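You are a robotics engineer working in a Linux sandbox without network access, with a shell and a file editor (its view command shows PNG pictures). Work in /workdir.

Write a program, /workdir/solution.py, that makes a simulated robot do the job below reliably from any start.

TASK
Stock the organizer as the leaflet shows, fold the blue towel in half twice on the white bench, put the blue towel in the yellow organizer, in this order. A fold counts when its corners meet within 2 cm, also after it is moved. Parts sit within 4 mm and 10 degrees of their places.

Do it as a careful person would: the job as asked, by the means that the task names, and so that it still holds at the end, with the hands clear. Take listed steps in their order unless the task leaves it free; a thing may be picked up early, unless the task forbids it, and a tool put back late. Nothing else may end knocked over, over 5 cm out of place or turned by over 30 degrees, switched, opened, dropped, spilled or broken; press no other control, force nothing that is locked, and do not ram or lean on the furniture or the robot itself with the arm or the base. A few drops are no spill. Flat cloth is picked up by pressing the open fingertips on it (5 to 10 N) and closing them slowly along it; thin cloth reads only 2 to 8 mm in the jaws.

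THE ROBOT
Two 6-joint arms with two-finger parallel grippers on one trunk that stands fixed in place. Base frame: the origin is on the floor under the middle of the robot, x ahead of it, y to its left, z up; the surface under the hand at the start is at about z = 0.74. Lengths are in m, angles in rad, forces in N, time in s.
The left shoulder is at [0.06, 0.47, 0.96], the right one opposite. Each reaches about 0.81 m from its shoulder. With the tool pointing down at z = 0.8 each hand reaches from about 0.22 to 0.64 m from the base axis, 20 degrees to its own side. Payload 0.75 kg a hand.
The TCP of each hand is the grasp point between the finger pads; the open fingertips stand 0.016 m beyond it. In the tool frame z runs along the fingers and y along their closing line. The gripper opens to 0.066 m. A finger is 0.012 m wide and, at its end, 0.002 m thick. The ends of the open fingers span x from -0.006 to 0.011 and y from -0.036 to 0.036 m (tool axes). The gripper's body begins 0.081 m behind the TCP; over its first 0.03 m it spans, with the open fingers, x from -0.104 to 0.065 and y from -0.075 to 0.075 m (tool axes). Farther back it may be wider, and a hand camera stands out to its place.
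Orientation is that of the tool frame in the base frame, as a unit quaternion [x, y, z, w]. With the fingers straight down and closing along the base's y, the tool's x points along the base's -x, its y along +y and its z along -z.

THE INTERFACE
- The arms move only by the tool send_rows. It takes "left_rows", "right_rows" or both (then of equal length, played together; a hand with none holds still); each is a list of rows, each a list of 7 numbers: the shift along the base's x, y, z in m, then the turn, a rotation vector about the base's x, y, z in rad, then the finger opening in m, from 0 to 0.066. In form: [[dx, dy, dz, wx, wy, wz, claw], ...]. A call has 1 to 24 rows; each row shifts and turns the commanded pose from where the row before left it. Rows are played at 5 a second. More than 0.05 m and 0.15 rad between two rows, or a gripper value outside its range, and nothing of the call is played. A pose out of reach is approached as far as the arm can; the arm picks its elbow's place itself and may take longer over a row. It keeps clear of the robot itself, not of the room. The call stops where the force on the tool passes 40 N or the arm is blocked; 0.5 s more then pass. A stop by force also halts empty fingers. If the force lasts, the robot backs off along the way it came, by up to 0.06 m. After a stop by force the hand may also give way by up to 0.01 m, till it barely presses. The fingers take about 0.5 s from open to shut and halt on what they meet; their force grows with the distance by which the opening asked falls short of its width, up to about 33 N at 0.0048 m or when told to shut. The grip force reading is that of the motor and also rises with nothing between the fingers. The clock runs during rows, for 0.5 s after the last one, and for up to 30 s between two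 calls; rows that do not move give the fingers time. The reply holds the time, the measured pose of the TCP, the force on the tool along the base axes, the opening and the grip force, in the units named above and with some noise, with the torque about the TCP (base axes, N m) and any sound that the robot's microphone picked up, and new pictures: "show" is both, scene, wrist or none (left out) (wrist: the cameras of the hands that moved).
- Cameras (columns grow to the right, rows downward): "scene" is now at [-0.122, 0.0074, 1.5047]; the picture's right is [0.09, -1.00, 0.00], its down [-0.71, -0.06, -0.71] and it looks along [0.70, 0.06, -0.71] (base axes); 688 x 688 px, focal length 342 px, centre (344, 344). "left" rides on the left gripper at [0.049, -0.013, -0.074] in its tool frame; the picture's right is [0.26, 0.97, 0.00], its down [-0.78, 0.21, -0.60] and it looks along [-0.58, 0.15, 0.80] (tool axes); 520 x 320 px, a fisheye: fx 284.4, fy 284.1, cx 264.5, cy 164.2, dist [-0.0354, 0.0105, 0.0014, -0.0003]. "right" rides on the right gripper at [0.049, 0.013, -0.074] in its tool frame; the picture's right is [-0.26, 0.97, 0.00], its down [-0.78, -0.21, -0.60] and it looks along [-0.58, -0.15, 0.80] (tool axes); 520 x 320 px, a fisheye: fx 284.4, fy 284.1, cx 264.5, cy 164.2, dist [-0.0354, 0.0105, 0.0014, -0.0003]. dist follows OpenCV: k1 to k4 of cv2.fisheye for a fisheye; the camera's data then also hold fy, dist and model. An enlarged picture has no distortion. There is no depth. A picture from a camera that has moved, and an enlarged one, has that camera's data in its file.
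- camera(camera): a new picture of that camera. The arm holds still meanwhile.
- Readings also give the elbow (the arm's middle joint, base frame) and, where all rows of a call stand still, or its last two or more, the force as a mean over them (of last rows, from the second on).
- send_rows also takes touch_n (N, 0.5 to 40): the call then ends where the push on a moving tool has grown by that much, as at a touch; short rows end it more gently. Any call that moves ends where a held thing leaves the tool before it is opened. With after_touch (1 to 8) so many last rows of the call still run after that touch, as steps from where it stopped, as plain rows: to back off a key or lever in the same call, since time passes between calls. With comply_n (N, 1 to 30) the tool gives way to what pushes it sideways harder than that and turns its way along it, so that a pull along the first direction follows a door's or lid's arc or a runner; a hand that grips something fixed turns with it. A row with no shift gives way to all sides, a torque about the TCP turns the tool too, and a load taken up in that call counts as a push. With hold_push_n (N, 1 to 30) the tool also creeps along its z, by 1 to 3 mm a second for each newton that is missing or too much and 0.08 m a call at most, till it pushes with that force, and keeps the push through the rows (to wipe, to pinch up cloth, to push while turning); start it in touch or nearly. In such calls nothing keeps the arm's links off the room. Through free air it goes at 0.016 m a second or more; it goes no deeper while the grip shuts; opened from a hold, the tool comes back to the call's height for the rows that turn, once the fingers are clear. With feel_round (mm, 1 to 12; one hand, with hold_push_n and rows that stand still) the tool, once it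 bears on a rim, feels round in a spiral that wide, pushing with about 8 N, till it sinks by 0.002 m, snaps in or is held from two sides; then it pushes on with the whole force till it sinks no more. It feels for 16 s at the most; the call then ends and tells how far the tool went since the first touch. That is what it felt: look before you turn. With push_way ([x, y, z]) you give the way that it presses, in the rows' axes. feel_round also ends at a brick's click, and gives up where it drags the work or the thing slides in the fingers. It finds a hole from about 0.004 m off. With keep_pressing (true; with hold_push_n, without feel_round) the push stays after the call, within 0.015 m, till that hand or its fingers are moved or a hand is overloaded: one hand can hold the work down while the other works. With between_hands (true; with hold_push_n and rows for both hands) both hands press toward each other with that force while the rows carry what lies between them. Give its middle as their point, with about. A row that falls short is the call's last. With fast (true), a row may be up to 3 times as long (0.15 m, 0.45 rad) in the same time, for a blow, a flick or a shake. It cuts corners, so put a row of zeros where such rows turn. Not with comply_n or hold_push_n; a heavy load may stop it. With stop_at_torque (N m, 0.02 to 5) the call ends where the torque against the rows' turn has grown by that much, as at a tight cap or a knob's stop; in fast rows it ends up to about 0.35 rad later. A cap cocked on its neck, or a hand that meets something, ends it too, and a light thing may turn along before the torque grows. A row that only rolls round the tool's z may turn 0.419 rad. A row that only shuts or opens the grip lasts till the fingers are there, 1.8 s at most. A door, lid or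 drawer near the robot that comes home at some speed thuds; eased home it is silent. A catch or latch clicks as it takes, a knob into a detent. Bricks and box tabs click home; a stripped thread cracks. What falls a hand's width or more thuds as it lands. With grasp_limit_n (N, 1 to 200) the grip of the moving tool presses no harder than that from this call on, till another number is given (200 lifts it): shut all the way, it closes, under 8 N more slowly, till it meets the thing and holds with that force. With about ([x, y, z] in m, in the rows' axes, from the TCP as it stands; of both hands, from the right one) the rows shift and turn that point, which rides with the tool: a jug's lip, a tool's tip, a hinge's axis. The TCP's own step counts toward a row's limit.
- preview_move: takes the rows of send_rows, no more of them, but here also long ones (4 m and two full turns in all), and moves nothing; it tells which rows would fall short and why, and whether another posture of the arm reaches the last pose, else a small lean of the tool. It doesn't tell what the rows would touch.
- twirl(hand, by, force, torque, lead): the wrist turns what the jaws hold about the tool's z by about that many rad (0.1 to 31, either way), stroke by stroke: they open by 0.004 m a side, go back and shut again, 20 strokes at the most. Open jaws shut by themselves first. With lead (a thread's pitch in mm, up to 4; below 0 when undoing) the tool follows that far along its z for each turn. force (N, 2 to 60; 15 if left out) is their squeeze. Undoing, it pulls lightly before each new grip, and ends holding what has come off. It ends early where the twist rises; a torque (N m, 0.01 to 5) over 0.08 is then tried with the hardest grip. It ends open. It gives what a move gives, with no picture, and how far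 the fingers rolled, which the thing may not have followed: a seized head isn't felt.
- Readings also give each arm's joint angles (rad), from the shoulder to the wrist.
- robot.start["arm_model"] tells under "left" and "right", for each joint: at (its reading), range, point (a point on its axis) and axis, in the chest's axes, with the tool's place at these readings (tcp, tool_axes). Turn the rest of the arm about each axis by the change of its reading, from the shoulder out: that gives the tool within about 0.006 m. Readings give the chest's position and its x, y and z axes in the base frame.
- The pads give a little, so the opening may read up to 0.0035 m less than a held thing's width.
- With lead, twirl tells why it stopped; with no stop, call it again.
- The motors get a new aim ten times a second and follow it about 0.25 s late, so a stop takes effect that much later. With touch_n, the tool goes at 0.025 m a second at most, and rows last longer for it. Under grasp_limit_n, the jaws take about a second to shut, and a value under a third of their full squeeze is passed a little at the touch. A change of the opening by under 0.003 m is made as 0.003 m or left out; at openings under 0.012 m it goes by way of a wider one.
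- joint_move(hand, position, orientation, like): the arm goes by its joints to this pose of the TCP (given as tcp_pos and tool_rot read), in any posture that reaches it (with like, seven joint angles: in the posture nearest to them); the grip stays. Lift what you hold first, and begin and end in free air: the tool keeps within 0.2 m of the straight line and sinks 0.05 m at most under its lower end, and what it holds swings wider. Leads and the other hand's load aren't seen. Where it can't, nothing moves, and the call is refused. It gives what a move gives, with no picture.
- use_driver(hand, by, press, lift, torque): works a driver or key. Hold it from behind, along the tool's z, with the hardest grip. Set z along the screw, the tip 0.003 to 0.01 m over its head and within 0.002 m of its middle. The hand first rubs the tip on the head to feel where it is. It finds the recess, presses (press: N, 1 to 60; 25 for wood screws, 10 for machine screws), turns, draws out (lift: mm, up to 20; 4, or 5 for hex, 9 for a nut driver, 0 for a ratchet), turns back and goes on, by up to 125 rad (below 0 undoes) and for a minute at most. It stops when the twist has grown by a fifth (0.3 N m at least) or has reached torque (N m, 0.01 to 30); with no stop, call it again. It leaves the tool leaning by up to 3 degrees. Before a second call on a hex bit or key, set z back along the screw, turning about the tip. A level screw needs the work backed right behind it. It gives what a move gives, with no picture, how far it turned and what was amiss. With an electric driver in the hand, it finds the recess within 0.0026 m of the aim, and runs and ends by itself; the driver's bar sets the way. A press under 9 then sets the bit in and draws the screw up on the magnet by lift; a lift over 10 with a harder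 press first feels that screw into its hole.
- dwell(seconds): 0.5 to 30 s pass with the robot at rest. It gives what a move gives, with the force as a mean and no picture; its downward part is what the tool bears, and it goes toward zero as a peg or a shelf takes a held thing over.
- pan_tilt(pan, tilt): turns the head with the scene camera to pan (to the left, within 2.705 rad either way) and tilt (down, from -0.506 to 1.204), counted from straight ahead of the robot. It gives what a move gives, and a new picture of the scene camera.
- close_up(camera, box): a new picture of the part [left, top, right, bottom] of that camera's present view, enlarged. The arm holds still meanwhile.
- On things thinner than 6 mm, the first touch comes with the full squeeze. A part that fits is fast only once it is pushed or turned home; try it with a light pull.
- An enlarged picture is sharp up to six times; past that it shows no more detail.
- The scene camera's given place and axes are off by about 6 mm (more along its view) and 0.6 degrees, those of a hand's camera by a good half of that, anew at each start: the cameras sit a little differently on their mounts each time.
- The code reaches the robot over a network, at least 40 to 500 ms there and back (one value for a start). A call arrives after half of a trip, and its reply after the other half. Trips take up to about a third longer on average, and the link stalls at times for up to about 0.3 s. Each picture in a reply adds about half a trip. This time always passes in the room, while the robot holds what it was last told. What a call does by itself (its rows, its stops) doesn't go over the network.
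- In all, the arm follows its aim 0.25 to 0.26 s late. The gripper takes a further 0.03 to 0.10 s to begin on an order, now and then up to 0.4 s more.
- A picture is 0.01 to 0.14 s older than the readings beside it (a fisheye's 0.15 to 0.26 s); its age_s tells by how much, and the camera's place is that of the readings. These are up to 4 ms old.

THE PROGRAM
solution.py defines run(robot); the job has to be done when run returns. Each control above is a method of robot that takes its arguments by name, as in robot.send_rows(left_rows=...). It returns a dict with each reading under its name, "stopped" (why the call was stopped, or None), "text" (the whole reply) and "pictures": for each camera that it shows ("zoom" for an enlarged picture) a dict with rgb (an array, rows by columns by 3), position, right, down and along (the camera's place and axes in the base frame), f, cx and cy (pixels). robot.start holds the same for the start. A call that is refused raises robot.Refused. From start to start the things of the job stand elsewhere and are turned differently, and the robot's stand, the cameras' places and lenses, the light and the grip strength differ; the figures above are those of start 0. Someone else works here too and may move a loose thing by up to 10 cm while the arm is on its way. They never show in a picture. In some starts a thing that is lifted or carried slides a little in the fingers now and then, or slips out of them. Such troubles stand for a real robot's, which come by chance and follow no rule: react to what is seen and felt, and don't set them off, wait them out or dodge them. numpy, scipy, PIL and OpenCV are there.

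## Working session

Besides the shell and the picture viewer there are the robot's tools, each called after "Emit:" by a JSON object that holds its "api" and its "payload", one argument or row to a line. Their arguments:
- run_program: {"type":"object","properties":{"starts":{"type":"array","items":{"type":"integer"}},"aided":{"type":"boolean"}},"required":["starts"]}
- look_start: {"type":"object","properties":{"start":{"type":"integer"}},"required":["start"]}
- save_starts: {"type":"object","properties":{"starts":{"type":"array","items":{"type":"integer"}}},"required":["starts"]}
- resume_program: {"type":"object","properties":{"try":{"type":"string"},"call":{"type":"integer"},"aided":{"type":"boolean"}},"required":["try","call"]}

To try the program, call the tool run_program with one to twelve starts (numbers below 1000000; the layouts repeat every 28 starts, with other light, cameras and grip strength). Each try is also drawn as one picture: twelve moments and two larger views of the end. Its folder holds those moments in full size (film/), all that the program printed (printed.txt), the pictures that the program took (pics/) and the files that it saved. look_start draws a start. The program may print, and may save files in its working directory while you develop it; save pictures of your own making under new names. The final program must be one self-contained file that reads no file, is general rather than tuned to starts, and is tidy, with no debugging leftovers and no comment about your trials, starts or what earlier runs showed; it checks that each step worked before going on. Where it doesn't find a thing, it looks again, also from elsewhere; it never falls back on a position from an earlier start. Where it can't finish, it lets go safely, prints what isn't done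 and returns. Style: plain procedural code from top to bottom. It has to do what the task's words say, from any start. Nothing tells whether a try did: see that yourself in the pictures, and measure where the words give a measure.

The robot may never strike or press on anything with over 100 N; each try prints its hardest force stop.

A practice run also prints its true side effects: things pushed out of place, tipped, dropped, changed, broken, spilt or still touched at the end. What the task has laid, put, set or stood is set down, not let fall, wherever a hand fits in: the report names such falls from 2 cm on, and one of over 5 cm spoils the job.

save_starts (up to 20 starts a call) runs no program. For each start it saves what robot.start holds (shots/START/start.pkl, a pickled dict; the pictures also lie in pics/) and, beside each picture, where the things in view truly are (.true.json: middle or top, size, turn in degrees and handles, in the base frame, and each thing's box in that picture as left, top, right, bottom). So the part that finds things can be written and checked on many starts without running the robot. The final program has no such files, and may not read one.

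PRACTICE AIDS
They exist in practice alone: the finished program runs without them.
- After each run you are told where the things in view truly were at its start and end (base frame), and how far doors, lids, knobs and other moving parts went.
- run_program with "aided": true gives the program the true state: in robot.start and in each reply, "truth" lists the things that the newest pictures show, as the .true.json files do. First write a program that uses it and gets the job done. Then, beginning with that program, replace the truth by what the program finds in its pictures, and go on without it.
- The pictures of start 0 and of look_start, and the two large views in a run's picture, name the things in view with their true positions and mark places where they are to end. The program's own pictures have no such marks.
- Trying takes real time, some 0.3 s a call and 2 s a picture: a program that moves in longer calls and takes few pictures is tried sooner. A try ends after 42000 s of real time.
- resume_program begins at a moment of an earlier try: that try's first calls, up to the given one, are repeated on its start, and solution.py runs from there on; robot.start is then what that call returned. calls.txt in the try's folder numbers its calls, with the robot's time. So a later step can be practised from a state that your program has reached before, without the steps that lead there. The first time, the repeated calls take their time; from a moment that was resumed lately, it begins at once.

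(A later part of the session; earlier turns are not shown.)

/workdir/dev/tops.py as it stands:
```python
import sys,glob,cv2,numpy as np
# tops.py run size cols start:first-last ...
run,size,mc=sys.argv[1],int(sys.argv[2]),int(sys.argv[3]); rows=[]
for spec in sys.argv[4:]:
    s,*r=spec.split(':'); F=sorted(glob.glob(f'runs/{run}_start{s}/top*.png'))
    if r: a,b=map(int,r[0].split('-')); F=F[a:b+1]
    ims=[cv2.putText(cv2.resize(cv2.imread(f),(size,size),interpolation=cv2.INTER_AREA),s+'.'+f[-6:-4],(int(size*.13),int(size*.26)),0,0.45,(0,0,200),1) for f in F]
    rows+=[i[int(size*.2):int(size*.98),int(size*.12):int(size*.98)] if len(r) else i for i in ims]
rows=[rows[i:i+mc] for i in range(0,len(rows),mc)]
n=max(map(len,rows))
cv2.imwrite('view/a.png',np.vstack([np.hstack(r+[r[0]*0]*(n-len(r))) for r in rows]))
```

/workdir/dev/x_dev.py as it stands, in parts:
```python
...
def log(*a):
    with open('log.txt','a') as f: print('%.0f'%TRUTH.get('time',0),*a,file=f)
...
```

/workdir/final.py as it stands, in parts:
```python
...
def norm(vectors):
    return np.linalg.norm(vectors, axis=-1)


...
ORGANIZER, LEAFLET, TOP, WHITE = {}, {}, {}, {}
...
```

```bash
cd /workdir; cat > dev/tk.py <<'EOF'
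import sys,glob,re,numpy as np,collections
R=collections.defaultdict(list)
for d in sorted(glob.glob(f'/workdir/runs/{sys.argv[1]}_start*'),key=lambda d:int(d.split('start')[-1])):
    s=d.split('start')[-1]; top=''; prev=''; cur=None
    for l in open(d+'/log.txt'):
        w=l.split()
        if len(w)<3: continue
        if w[1]=='TOP': prev,top,no=top,w[3],w[2]; x=None
        if w[1]=='nip:': R[(top+('-h' if prev=='hang' and top=='end' else ''),w[4],'notseen')].append(f'{s}.{no}')
        if w[1] in('nip','pinch'):
            c=re.findall(r'c(\d)\[([-\d,]+)\]',l); e=re.search(r'effort ([\d.]+)',l).group(1)
            cur=((top+('-h' if prev=='hang' and top=='end' else ''),w[2],w[1]),'%s.%s e%s %d'%(s,no,e[1:],np.linalg.norm(eval(c[0][1]))))
        if w[1]=='closed' and cur:
            c=re.findall(r'c(\d)\[([-\d,]+)\]',l); wd=float(w[3].strip(','))
            R[cur[0]].append(cur[1]+('>%d'%np.linalg.norm(eval(c[0][1])) if wd>0.0008 else '>X')); cur=None
for k in sorted(R): print(k,len(R[k]),' | '.join(R[k]))
EOF
python3 dev/tk.py 122 | grep -v "^('drag\|^('hang"
```

```text
('end', 'left', 'nip') 45 1.5 e.00 4>15 | 1.18 e.00 5>16 | 1.26 e.00 2>15 | 4.19 e.00 16>22 | 4.33 e.14 3>X | 4.33 e.14 3>X | 4.37 e.00 2>9 | 6.21 e.00 3>5 | 6.27 e.00 2>4 | 6.43 e.00 2>15 | 8.16 e.00 1>13 | 8.34 e.00 7>16 | 9.3 e.38 5>X | 9.3 e.39 5>X | 9.16 e.00 1>3 | 9.23 e.03 38>28 | 9.35 e.00 3>3 | 9.37 e.22 87>X | 9.37 e.22 82>71 | 11.3 e.00 2>2 | 11.7 e.18 1>X | 11.7 e.18 1>X | 11.17 e.00 4>3 | 11.25 e.00 9>5 | 11.31 e.20 14>19 | 11.37 e.00 12>18 | 13.20 e.00 1>13 | 13.30 e.00 16>17 | 15.4 e.00 34>25 | 15.5 e.00 1>1 | 15.9 e.00 1>16 | 15.44 e.00 4>5 | 15.45 e.00 8>12 | 20.9 e.00 5>3 | 20.20 e.00 2>17 | 20.43 e.00 9>22 | 21.17 e.00 2>1 | 21.24 e.00 36>28 | 21.25 e.00 1>3 | 24.4 e.00 1>19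 | 24.6 e.00 10>22 | 24.18 e.00 8>22 | 24.28 e.00 3>2 | 26.17 e.00 13>16 | 26.27 e.00 4>19
('end', 'left', 'pinch') 4 4.4 e.00 5>13 | 4.33 e.16 2>18 | 9.3 e.46 6>19 | 11.7 e.39 2>16
('end', 'right', 'nip') 3 20.42 e.28 17>14 | 24.5 e.50 1>5 | 26.16 e.90 3>11
('end-h', 'right', 'nip') 28 1.17 e.28 48>35 | 1.25 e.54 12>X | 1.25 e.58 32>26 | 6.26 e.75 3>6 | 6.42 e.78 86>71 | 8.12 e.78 25>25 | 8.15 e.86 7>25 | 9.22 e.50 40>37 | 9.33 e.63 36>X | 9.33 e.82 32>X | 11.16 e.24 17>16 | 11.24 e.62 37>30 | 11.36 e.13 49>49 | 13.19 e.54 50>38 | 15.8 e.89 61>48 | 15.40 e.52 21>18 | 15.43 e.51 53>34 | 20.8 e.38 20>16 | 20.19 e.00 16>10 | 21.16 e.54 52>X | 21.16 e.52 52>22 | 21.36 e.77 118>105 | 21.44 e.57 17>18 | 24.17 e.64 7>20 | 24.27 e.58 17>18 | 26.15 e.52 8>24 | 26.26 e.37 2>14 | 26.41 e.27 13>12
('end-h', 'right', 'pinch') 10 4.15 e.52 6>32 | 4.18 e.40 22>33 | 4.36 e.46 27>9 | 6.20 e.54 45>2 | 8.33 e.17 2>23 | 9.15 e.39 25>4 | 9.33 e.78 27>41 | 9.40 e.78 45>13 | 20.38 e.76 33>12 | 26.12 e.56 2>34
('pair', 'left', 'nip') 42 1.1 e.00 1>5 | 1.3 e.00 3>20 | 4.21 e.00 5>4 | 4.23 e.00 14>22 | 4.25 e.00 5>14 | 4.27 e.00 7>12 | 6.23 e.00 1>3 | 6.34 e.00 6>X | 6.34 e.00 7>19 | 8.18 e.00 1>4 | 8.38 e.00 11>10 | 9.6 e.00 1>17 | 9.10 e.00 7>10 | 9.26 e.00 1>3 | 11.1 e.00 2>2 | 11.5 e.00 2>16 | 11.9 e.00 10>16 | 11.29 e.00 1>X | 11.29 e.00 1>20 | 13.24 e.00 3>8 | 13.28 e.00 5>4 | 15.1 e.00 1>1 | 15.11 e.00 8>20 | 15.47 e.00 15>7 | 20.1 e.14 1>1 | 20.12 e.00 14>16 | 20.25 e.00 3>18 | 21.4 e.00 5>6 | 21.8 e.00 1>19 | 21.11 e.00 3>3 | 21.19 e.00 1>1 | 21.21 e.00 1>5 | 21.28 e.00 2>17 | 21.38 e.04 3>2 | 24.2 e.00 4>X | 24.2 e.00 4>X | 24.30 e.00 8>4 | 26.1 e.00 1>2 | 26.3 e.00 2>7 | 26.5 e.00 1>3 | 26.7 e.20 27>19 | 26.34 e.00 42>31
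('pair', 'left', 'notseen') 2 13.1 | 21.1
('pair', 'left', 'pinch') 16 4.2 e.79 76>54 | 4.31 e.00 1>10 | 6.1 e.69 1>7 | 6.39 e.00 2>16 | 8.1 e.72 1>9 | 8.38 e.00 11>X | 9.1 e.70 2>27 | 13.1 e.00 45>38 | 13.24 e.00 2>X | 20.25 e.00 1>X | 20.29 e.00 9>37 | 21.1 e.00 44>X | 21.1 e.00 45>X | 24.2 e.00 3>30 | 24.22 e.00 7>26 | 26.31 e.00 5>32
('pair', 'right', 'nip') 36 1.1 e.59 106>115 | 1.3 e.07 5>3 | 4.21 e.84 28>21 | 4.23 e.24 44>29 | 4.25 e.00 29>22 | 4.27 e.65 48>23 | 6.1 e.31 10>7 | 8.1 e.39 8>23 | 8.18 e.00 4>4 | 9.1 e.00 38>33 | 9.6 e.07 33>30 | 9.10 e.37 29>23 | 9.26 e.00 23>27 | 11.1 e.23 44>28 | 11.9 e.00 34>28 | 11.29 e.16 13>16 | 13.1 e.44 2>12 | 13.28 e.81 3>9 | 15.1 e.00 55>36 | 15.11 e.00 1>4 | 20.1 e.16 39>33 | 20.12 e.00 2>13 | 21.1 e.30 48>39 | 21.4 e.00 44>32 | 21.8 e.00 35>23 | 21.11 e.00 33>26 | 21.19 e.00 65>47 | 21.21 e.00 62>51 | 21.28 e.12 1>1 | 24.2 e.14 2>2 | 24.22 e.57 3>3 | 24.30 e.79 1>5 | 26.1 e.00 89>80 | 26.5 e.00 41>30 | 26.7 e.20 2>13 | 26.31 e.00 3>7
('pair', 'right', 'pinch') 19 4.2 e.09 1>26 | 4.31 e.08 31>20 | 6.23 e.00 23>32 | 6.32 e.20 4>X | 6.33 e.19 4>X | 6.34 e.13 4>24 | 6.39 e.27 2>32 | 8.38 e.04 2>33 | 11.5 e.64 2>20 | 13.5 e.18 3>X | 13.24 e.12 3>24 | 15.47 e.54 20>27 | 20.25 e.09 5>28 | 20.29 e.08 1>33 | 21.38 e.72 5>23 | 24.22 e.30 2>X | 26.3 e.54 31>7 | 26.31 e.04 2>X | 26.34 e.15 32>17
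```

```bash
cd /workdir; python3 - <<'EOF'
import glob,re,subprocess
sp=[]
for d in sorted(glob.glob('runs/122_start*'),key=lambda d:int(d.split('start')[-1])):
    s=d.split('start')[-1]; T=[l.split() for l in open(d+'/log.txt') if ' TOP ' in l[:10]]
    for a,b,c in zip(T,T[1:],T[2:]):
        if a[3]=='hang' and b[3]=='end' and c[3]=='end': sp.append('%s:%s-%d'%(s,b[2],int(b[2])+2))
print(len(sp)); subprocess.run(['python3','dev/tops.py','122','240','9']+sp[:27])
EOF
```

```text
28
```

View /workdir/view/a.png

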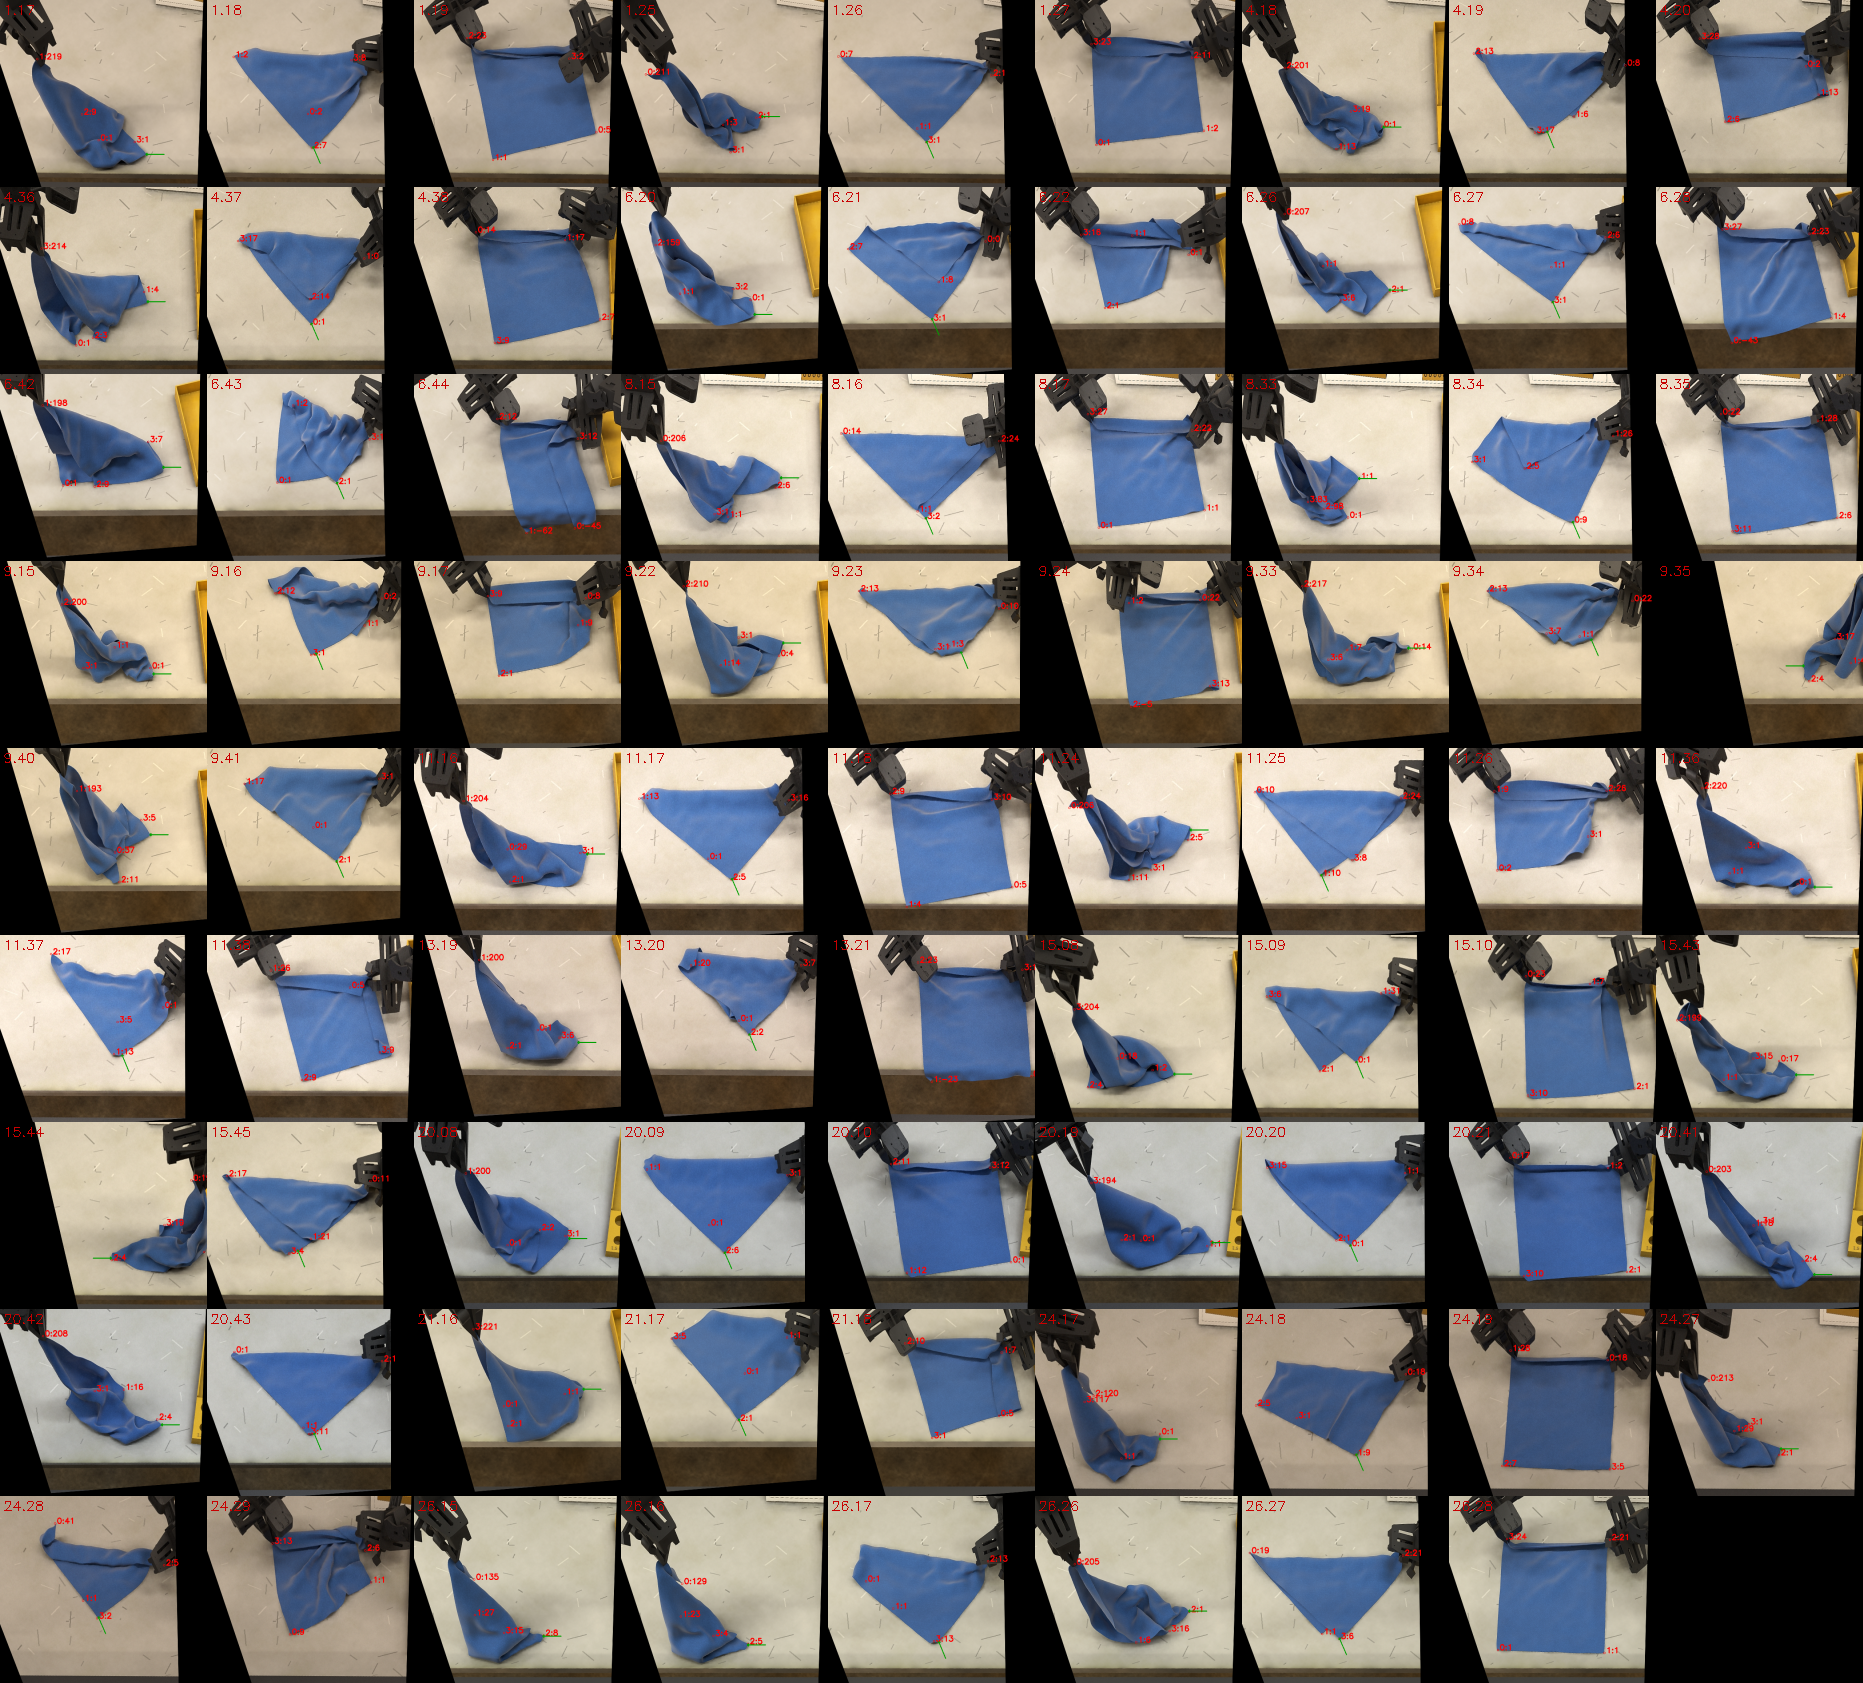

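```bash
cd /workdir; ls; ls dev | head -150; wc dev/p*.py
```

```text
__pycache__
cache
dev
final.py
pics
runs
shots
sol_121.py
solution.py
start0
view
an1.py
an2.py
an3.py
an4.py
an5.py
an6.py
an7.py
an8.py
b.sh
base.py
c1.py
c2.py
c3.py
c4.py
c5.py
cal0.py
cal1.py
chain.py
chain2.py
chain3.py
cloth.py
copt.py
crop.py
cz.py
e1.py
e10.py
e11.py
e12.py
e13.py
e14.py
e15.py
e16.py
e17.py
e18.py
e19.py
e2.py
e20.py
e21.py
e22.py
e23.py
e24.py
e25.py
e27.py
e28.py
e29.py
e3.py
e30.py
e31.py
e32.py
e33.py
e34.py
e35.py
e36.py
e37.py
e38.py
e39.py
e4.py
e40.py
e41.py
e42.py
e43.py
e44.py
e45.py
e46.py
e47.py
e48.py
e49.py
e5.py
e50.py
e51.py
e52.py
e6.py
e60.py
e7.py
e70.py
e8.py
e9.py
f1v.py
f2v.py
fac.py
g2.py
gr.py
jit.py
js.py
js2.py
kin0.py
kv.py
lib.py
mm.py
mock.py
mont.py
motion.py
mv.py
n_ver.py
old
old_p2_114.py
old_p3_114.py
old_p5_026.py
old_p5_054.py
old_p5_073.py
old_p5_080.py
old_p5_081.py
old_p5_082.py
old_p5_085.py
old_p5_098.py
old_p5_107.py
old_p5_114.py
old_p5_117.py
old_p5_118.py
old_p5_119.py
old_p6_045.py
old_p6_048.py
old_p6_052.py
old_p6_053.py
old_p6_054.py
old_p6_073.py
old_p6_080.py
old_p6_081.py
old_p6_082.py
old_p6_085.py
old_p6_098.py
old_p6_107.py
old_p6_114.py
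old_p6_117.py
old_p6_118.py
old_p6_119.py
p0_head.py
p1_core.py
p2_see.py
p3_stock.py
p4_slide.py
p5_towel.py
p6_fold.py
p7_main.py
pm.py
queue.json
r.sh
r1.py
r2.py
s1.py
s2.py
s2.py.strip
sc.py
seq.py
sheet0.py
show.py
sp.py
strip.py
sub.py
sum.sh
     7    110    588 dev/p0_head.py
   468   2568  21577 dev/p1_core.py
   414   2713  21837 dev/p2_see.py
   577   3662  29875 dev/p3_stock.py
   126    788   6433 dev/p4_slide.py
   833   5725  45019 dev/p5_towel.py
   298   2082  15996 dev/p6_fold.py
    83    390   3582 dev/p7_main.py
     8     19    435 dev/pm.py
  2814  18057 145342 total
```

```bash
cd /workdir/dev; sed -n 1,330p p5_towel.py
```

```text
# ---------------------------------------------------------------- seeing the towel

CLOTH = BENCH + 0.002
SHORT, LONG = 0.297, 0.333
# Where the towel is, where grips on it have failed, toward which heading its corners lie while it is folded, whether it has
# yet been lifted, which ways it was dragged, and how often it was handled: in all, and since pulls and other tries last helped.
TOWEL = {'middle': np.array([0.5, 0.3]), 'missed': [], 'loose': None, 'fresh': True, 'drags': [], 'steps': 0, 'pulls': 0, 'tries': 0}


def is_blue(rgb):
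    colour = cv2.GaussianBlur(rgb.astype(np.float32), (0, 0), 0.7)
    return (colour[..., 2] > 1.25 * colour[..., 0] + 4) & (colour[..., 2] > 1.05 * colour[..., 1])


def area_of(outline):
    return cross(outline, np.roll(outline, -1, 0)).sum() / 2


def centre_of(outline):
    ahead = np.roll(outline, -1, 0)
    return cross(outline, ahead) @ (outline + ahead) / (6 * area_of(outline))


def towel_outline(camera):
    """The outline of the towel on the bench, counterclockwise in steps of 2 mm."""
    grid = level_grid((0.55, 0.2), 0.68, 0.001, CLOTH)[260:-300]
    blue = is_blue(sample(camera, grid)) & (grid[..., :2] @ TOP['inward'][1] > TOP['edges'][1])
    blue = cv2.morphologyEx(blue.astype(np.uint8), cv2.MORPH_CLOSE, np.ones((3, 3)))
    contours = cv2.findContours(blue, cv2.RETR_EXTERNAL, cv2.CHAIN_APPROX_NONE)[0]
    contour = max(contours, key=cv2.contourArea, default=None)
    if contour is None or cv2.contourArea(contour) < 4000:
        return None
    points = grid[contour[:, 0, 1], contour[:, 0, 0], :2]
    points = (np.roll(points, 1, 0) + points + np.roll(points, -1, 0)) / 3
    if area_of(points) < 0:
        points = points[::-1]
    along = np.r_[0, np.cumsum(norm(np.diff(points, axis=0)))]
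    return np.column_stack([np.interp(np.arange(0, along[-1], 0.002), along, points[:, k]) for k in (0, 1)])


def outline_corners(outline):
    """The points of the outline that can be taken between the fingers, with how much each is like a true corner."""
    ahead, behind = np.roll(outline, -14, 0) - outline, np.roll(outline, 14, 0) - outline
    angles = np.arctan2(cross(ahead, behind), (ahead * behind).sum(1)) % (2 * np.pi)
    found = []
    for index in np.argsort(angles):
        if angles[index] > 2.45:
            break
        if any(norm(outline[index] - other['point']) < 0.04 for other in found):
            continue
        straight = []
        for way in (1, -1):
            side = outline[(index + way * np.arange(2, 160)) % len(outline)]
            lengths = [n for n in range(8, 158, 6) if np.abs(cross(side[:n] - side[0], unit(side[n] - side[0]))).max() < 0.004]
            straight.append(0.002 * max(lengths, default=4))
        square = np.exp(-((angles[index] - np.pi / 2) / 0.6) ** 2)
        found.append({'point': outline[index], 'inward': unit(unit(ahead[index]) + unit(behind[index])),
                      'angle': angles[index], 'straight': straight,
                      'quality': square * (0.4 + 0.3 * sum(min(length / 0.15, 1) for length in straight))})
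    return found


def edge_length(pair):
    return norm(pair['left']['point'] - pair['right']['point'])


def frame_of(pair):
    """The ways along the edge between two corners, from right to left, and away from the robot."""
    along = unit(pair['left']['point'] - pair['right']['point'])
    return along, np.array([along[1], -along[0]])


def box_of(outline):
    """The smallest box round an outline: its middle, its long and short side and the long one's heading."""
    middle, (a, b), angle = cv2.minAreaRect(outline.astype(np.float32))
    return np.array(middle), max(a, b), min(a, b), np.radians(angle) + np.pi / 2 * (b > a)


def fit_sides(outline):
    """Where the outline's four sides meet, counterclockwise from near right, how much of each corner is missing, and how crooked the sides are."""
    middle, _, _, angle = box_of(outline)
    turn = rot_z(wrap(4 * angle) / 4)[:2, :2]
    local = (outline - middle) @ turn
    room, lines, crooked = np.abs(local).max(0) - np.abs(local), [], 0
    for axis, sign in ((0, -1), (1, -1), (0, 1), (1, 1)):
        points = local[(sign * local[:, axis] > 0) & (room[:, axis] < 0.06) & (room[:, 1 - axis] > 0.035)]
        if len(points) < 20:
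            return None, np.full(4, np.inf), np.inf
        slope, offset = np.polyfit(points[:, 1 - axis], points[:, axis], 1)
        crooked = max(crooked, np.abs(points[:, axis] - slope * points[:, 1 - axis] - offset).max())
        lines.append(np.r_[np.roll([1, -slope], axis), -offset])
    meets = np.cross(lines, np.roll(lines, -1, 0))
    corners = middle + meets[:, :2] / meets[:, 2:] @ turn.T
    return corners, cKDTree(outline).query(corners)[0], crooked


def side_lengths(corners):
    """The lengths of the near, right, far and left side."""
    return norm(corners - np.roll(corners, 1, 0))


def look_at_towel(robot):
    """The towel's outline in the scene camera's view."""
    stand_aside(robot)
    middle = at(TOWEL['middle'], CLOTH)
    for half in (0.25, 0.36, 0.6, 0.3):
        camera = scene_zoom(robot, middle, half)
        outline = towel_outline(camera)
        if outline is not None:
            middle = at(centre_of(outline), CLOTH)
            pixels = project(camera, np.column_stack([outline, np.full(len(outline), CLOTH)]))
            if pixels.min() > 4 and (pixels.max(0) < np.subtract(camera['rgb'].shape[1::-1], 5)).all():
                TOWEL['middle'] = middle[:2]
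                TOWEL['camera'] = camera  #dev
                learn_offset(outline)  #dev
                return outline
    raise GiveUp('the towel is not to be seen')


def corner_in(camera, corner, within=0.025):
    """Where a camera shows this corner, or None."""
    grid = level_grid(corner['point'], within + 0.007, 0.0005, CLOTH)
    blue = cv2.morphologyEx(is_blue(sample(camera, grid)).astype(np.uint8), cv2.MORPH_OPEN, np.ones((3, 3)))
    shifts = grid[blue > 0, :2] - corner['point']
    if len(shifts) < 200:
        return None
    depth = shifts @ corner['inward'] + 0.3 * np.abs(cross(shifts, corner['inward']))
    shift = shifts[depth < depth.min() + 0.001].mean(0)
    return corner['point'] + shift if norm(shift) < within else None


def edge_in(camera, point, front, level=CLOTH):
    """How far beyond a point a camera shows the towel's edge that faces this heading. Or None."""
    steps = np.stack(np.meshgrid(np.arange(0.025, -0.025, -0.0005), np.arange(-0.025, 0.025, 0.001)), -1)
    blue = is_blue(sample(camera, on_organizer(steps, level, np.r_[point, front])))
    rows = blue.any(1) & ~blue[:, 0]
    return np.percentile(steps[0, np.argmax(blue[rows], 1), 0], 70) if rows.sum() > 15 else None


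def stack_spread(camera, corner, inward, level):
    """How far apart a camera shows the layers at a corner of the folded towel, along its two sides:
    from the steps in the outline, and from the dark lines that edges draw on the layers under them."""
    steps = np.stack(np.meshgrid(*[np.arange(-0.03, 0.07, 0.0005)] * 2, indexing='ij'), -1)
    patch = sample(camera, on_organizer(steps, level, np.r_[corner, inward - np.pi / 4]))
    blue = cv2.morphologyEx(is_blue(patch).astype(np.uint8), cv2.MORPH_CLOSE, np.ones((5, 5)))
    if blue.mean() < 0.1:
        return np.full(2, np.inf)
    rim = max(cv2.findContours(blue, cv2.RETR_EXTERNAL, cv2.CHAIN_APPROX_NONE)[0], key=cv2.contourArea)[:, 0, ::-1].astype(float)
    rim = sum(np.roll(rim if area_of(rim) > 0 else rim[::-1], shift, 0) for shift in (-1, 0, 1)) / 3
    ahead, behind = unit(np.roll(rim, -7, 0) - rim), unit(np.roll(rim, 7, 0) - rim)
    found = rim[(cross(ahead, behind) > 0) & ((ahead * behind).sum(1) > -0.77) & (rim.max(1) < 190)]
    if not len(found):
        return np.full(2, np.inf)
    grey, inmost = cv2.GaussianBlur(patch.sum(2).astype(np.float32), (0, 0), 0.8), found.max(0)
    for axis, shape in enumerate(((1, 9), (9, 1))):
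        dark = cv2.blur(cv2.morphologyEx(grey, cv2.MORPH_BLACKHAT, np.ones(shape)) / grey.clip(1), shape)
        dark = np.moveaxis((dark > 0.08) & (blue > 0), axis, 0)[min(int(found[:, axis].max()) + 16, 190):][:50]
        inmost[1 - axis] = max(inmost[1 - axis], np.median((dark * np.arange(len(blue))).max(1)))
    return 0.0005 * (inmost - found.min(0))


def spread_at(robot, corners, k, level=CLOTH):
    """How far apart the layers lie at one of the four corners, along the side that follows it and the one before it."""
    inward = bearing(unit(corners[[(k + 1) % 4, k - 1]] - corners[k]).sum(0))
    camera = scene_zoom(robot, at(corners[k] + 0.028 * heading(inward), level), 0.075)
    dump(camera, 'stack'); log('   stack', k, stack_spread(camera, corners[k], inward, level).round(3))
    return stack_spread(camera, corners[k], inward, level)


# ---------------------------------------------------------------- handling cloth

BODY_RIMS = np.array([np.add(middle, np.multiply(half, (x, y, 1))) for middle, half in BODY for x in (-1, 1)
                      for y in np.linspace(-1, 1, int(half[1] / 0.012) + 1)])


def leaning(hand, point, axes, toward, angles, tip=None):
    """The poses with the fingertips at a point that lean further by these angles toward a heading, and which of them are possible."""
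    axes = rot_z(toward) @ rot_y(-angles) @ rot_z(-toward) @ axes
    positions = point - np.einsum('nij,nj->ni', axes, low_tip(axes) if tip is None else tip + 0 * axes[:, 0])
    fine = reaches(hand, positions, axes) & reaches(hand, positions - 0.008 * UP, axes)
    return positions, axes, fine & (sunk(TOP['heights'], BODY_RIMS, positions, axes) < -0.006)


def reaching(hand, point, yaw, lean=0, pitch=0, toward=None, most=1.2, tip=None):
    """The pose with the fingertips at a point that leans so much, or more or less toward a heading as the reach asks for. Or None."""
    toward = bearing(point - SHOULDER[hand]) if toward is None else toward
    more = np.arange(-max(lean, 0), most, 0.02)
    positions, axes, fine = leaning(hand, point, rot_y(pitch) @ tool(yaw, lean), toward, more, tip)
    best = np.argmin(np.abs(more) + 25 * strain(hand, positions, axes) + 10 * ~fine)
    return (positions[best], axes[best]) if fine.any() else None


def level_tips(hand, point, yaw, lean=0, most=0.8):
    """As reaching, with both fingertips at the same height."""
    outward = heading(yaw) @ (point - SHOULDER[hand])[:2] > 0
    return reaching(hand, point, yaw, lean, 0, yaw if outward else yaw + np.pi, most - lean if outward else min(most, 0.5))


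def effort(hand, pose):
    return np.arccos(min(-pose[1][2, 2], 1)) + 15 * strain(hand, *pose)


def rolled(pose, yaw, angle):
    """The pose turned about its fingertips so that the finger to the left of the heading yaw stands higher."""
    axes = rot(angle * at(heading(yaw), 0)) @ pose[1]
    return pose[0] + (pose[1] - axes) @ low_tip(axes), axes


def tips(hand):
    return point_of(hand, ARM[hand]['tip'])


def holds_cloth(hand):
    return 'tip' in ARM[hand] and ARM[hand]['width'] > 0.0008


def follow_on(robot, paths, **options):
    """Follows the paths to their ends, also where the joints' friction is read as a force and stops the call."""
    count, done = max(map(len, paths.values())), 0
    paths = {hand: [tcp(hand)] + path + path[-1:] * (count - len(path)) for hand, path in paths.items()}
    for _ in range(3):
        reply = follow(robot, {hand: path[done + 1:] for hand, path in paths.items()}, **options)
        if not reply['stopped']:
            break
        done = min(np.argmin(sum(norm([pose[0] for pose in path] - tcp(hand)[0]) for hand, path in paths.items())), count - 1)
    return reply


def hover(robot, grips, show='wrist'):
    """Brings each hand's open fingertips over the pose of its grip. Returns the hands' cameras."""
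    paths = {}
    for hand, grip in grips.items():
        (position, axes), path = grip['pose'], [tcp(hand)]
        if norm((path[0][0] - position)[:2]) > 0.05:
            path += line(hand, path[-1], (at(position, 0.89) - 0.03 * axes[:, 2] * [1, 1, 0], axes), 0.048)
        paths[hand] = path[1:] + line(hand, path[-1], (position + 0.035 * UP, axes), 0.048)
        ARM[hand]['grip'] = grip['opening']
    if not show:
        return follow_on(robot, paths)
    pictures = follow_on(robot, {hand: path + path[-1:] * 3 for hand, path in paths.items()}, show=show)['pictures']
    return {hand: hand_camera(pictures[hand], hand, ARM[hand]['read'], ARM[hand]['error']) if hand in pictures
            else hand_view(robot, hand) for hand in grips}


def press_down(robot, grips, within=None):
    """Sets the fingertips down from just over their poses, making up for where the joints' friction leaves them."""
    poses = {hand: grip['pose'] for hand, grip in grips.items()}
    follow(robot, {hand: line(hand, tcp(hand), (position + (0.005 if within else 0.01) * UP, axes), 0.02) for hand, (position, axes) in poses.items()})
    for hand, (position, axes) in poses.items() if within else ():
        log('    over', mm(tcp(hand)[0] - position))
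        aim(robot, hand, low_tip(axes), position + axes @ low_tip(axes), within)
        log('    aimed', mm(tcp(hand)[0] + tcp(hand)[1] @ low_tip(axes) - position - axes @ low_tip(axes)))
    depths = {hand: np.interp(norm(tcp(hand)[0] - SHOULDER[hand]), [0.35, 0.55], [0.004, 0.007]) for hand in grips}
    if within:
        follow(robot, {hand: [(at(tcp(hand)[0], position[2] - depths[hand] / 2), tcp(hand)[1])] for hand, (position, _) in poses.items()})
    else:
        follow(robot, {hand: line(hand, tcp(hand), (position - at(0.5 * (tcp(hand)[0] - position), depths[hand]), axes), 0.007)
                       for hand, (position, axes) in poses.items()})
    for hand, grip in grips.items():
        ARM[hand].update(tip=low_tip(grip['pose'][1]), yaw=grip['yaw'], lean=grip.get('lean', 0), pitch=0, inner=grip.get('inner', 0))
    log('    down', *[(mm(tips(hand) - p - a @ low_tip(a)), mm(turn_between(a, tcp(hand)[1]))) for hand, (p, a) in poses.items()])


def bear_down(robot, grips, push):
    """Builds up the push under the fingertips and makes up for how the soft arms bend under it, so that both fingers bear alike."""
    for turns, ahead in enumerate((push, 0, 0, 0, 0)):
        commands, slants = {}, []
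        for hand, grip in grips.items():
            position, axes = tcp(hand)
            outward = at(unit((position - SHOULDER[hand])[:2]), 0)
            slants.append(axes[2, 1] - grip['pose'][1][2, 1])
            turn = 0.002 * ahead * np.cross(UP, outward) + 1.3 * slants[-1] * np.cross(UP, axes[:, 1])
            commands[hand] = [(-0.0008 * share * ahead * outward, rot(share * turn) @ DOWN) for share in (0, 0.3, 0.6, 1, 1)]
        log('    bear', *[(mm(tips(hand) - grip['pose'][0] - grip['pose'][1] @ ARM[hand]['tip']), mm(slant), int(ARM[hand]['force'][2])) for slant, (hand, grip) in zip(slants, grips.items())])
        if turns > 1 and np.abs(slants).max() < 0.004:
            break
        send(robot, commands, {hand: [ARM[hand]['grip']] * 4 for hand in grips}, hold_push_n=push, push_way=[0, 0, -1])


def rub(robot, goals, push, step=0.007):
    """Moves each hand's fingers slowly to an opening while their tips press and drift by a shift."""
    start = {hand: ARM[hand]['grip'] for hand in goals}
    shares = np.linspace(0, 1, int(max(abs(opening - start[hand]) for hand, (opening, _) in goals.items()) / step) + 2)
    for _ in range(3):
        shares = np.r_[shares[0], shares[0], shares, 1]
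        reply = send(robot, {hand: [(share * at(drift, 0), DOWN) for share in shares] for hand, (_, drift) in goals.items()},
                     {hand: start[hand] + (opening - start[hand]) * shares[1:] for hand, (opening, _) in goals.items()},
                     hold_push_n=push, push_way=[0, 0, -1])
        if not reply['stopped']:
            break
        done = min((ARM[hand]['width'] - start[hand]) / (opening - start[hand]) for hand, (opening, _) in goals.items())
        shares = np.unique(np.r_[shares[shares > done], 1])
    for hand, (opening, _) in goals.items():
        ARM[hand]['slack'][1], ARM[hand]['grip'] = 1, opening
    log('    rubbed', *[(mm(tips(hand)), ARM[hand]['width']) for hand in goals])


def raise_tips(robot, hands, height):
    follow_on(robot, {hand: line(hand, tcp(hand), (tcp(hand)[0] + (BENCH + height - tips(hand)[2]) * UP, tcp(hand)[1]), 0.012)
                      for hand in hands})


def leave_cloth(robot, hands):
    """Raises the hands, which open wide once they are off the cloth."""
    level = max(tips(hand)[2] for hand in hands) - BENCH
    if min(ARM[hand]['grip'] for hand in hands) < 0.045:
        raise_tips(robot, hands, level + 0.012)
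        send(robot, {hand: [ARM[hand]['read']] * 2 for hand in hands}, {hand: [0.05] for hand in hands})
    raise_tips(robot, hands, level + 0.05)
    for hand in hands:
        del ARM[hand]['tip']


def let_go(robot, hands, opening=0.03):
    send(robot, {hand: [ARM[hand]['read']] * 3 for hand in hands}, {hand: [0.012, opening] for hand in hands})
    leave_cloth(robot, hands)


def close_on_cloth(robot, grips, push=7, step=0.007, least=0.0008):
    """Presses the open fingertips down and closes them slowly. Tells whether all of them hold so much cloth, and else lets go."""
    press_down(robot, grips)
    rub(robot, {hand: (0, grip['drift']) for hand, grip in grips.items()}, push, step)
    raise_tips(robot, grips, 0.014)
    log('    closed', *[(hand, ARM[hand]['width'], nearest_true(tips(hand))) for hand in grips])
    if all(ARM[hand]['width'] > least for hand in grips):
        return True
    let_go(robot, list(grips))
    return False
```

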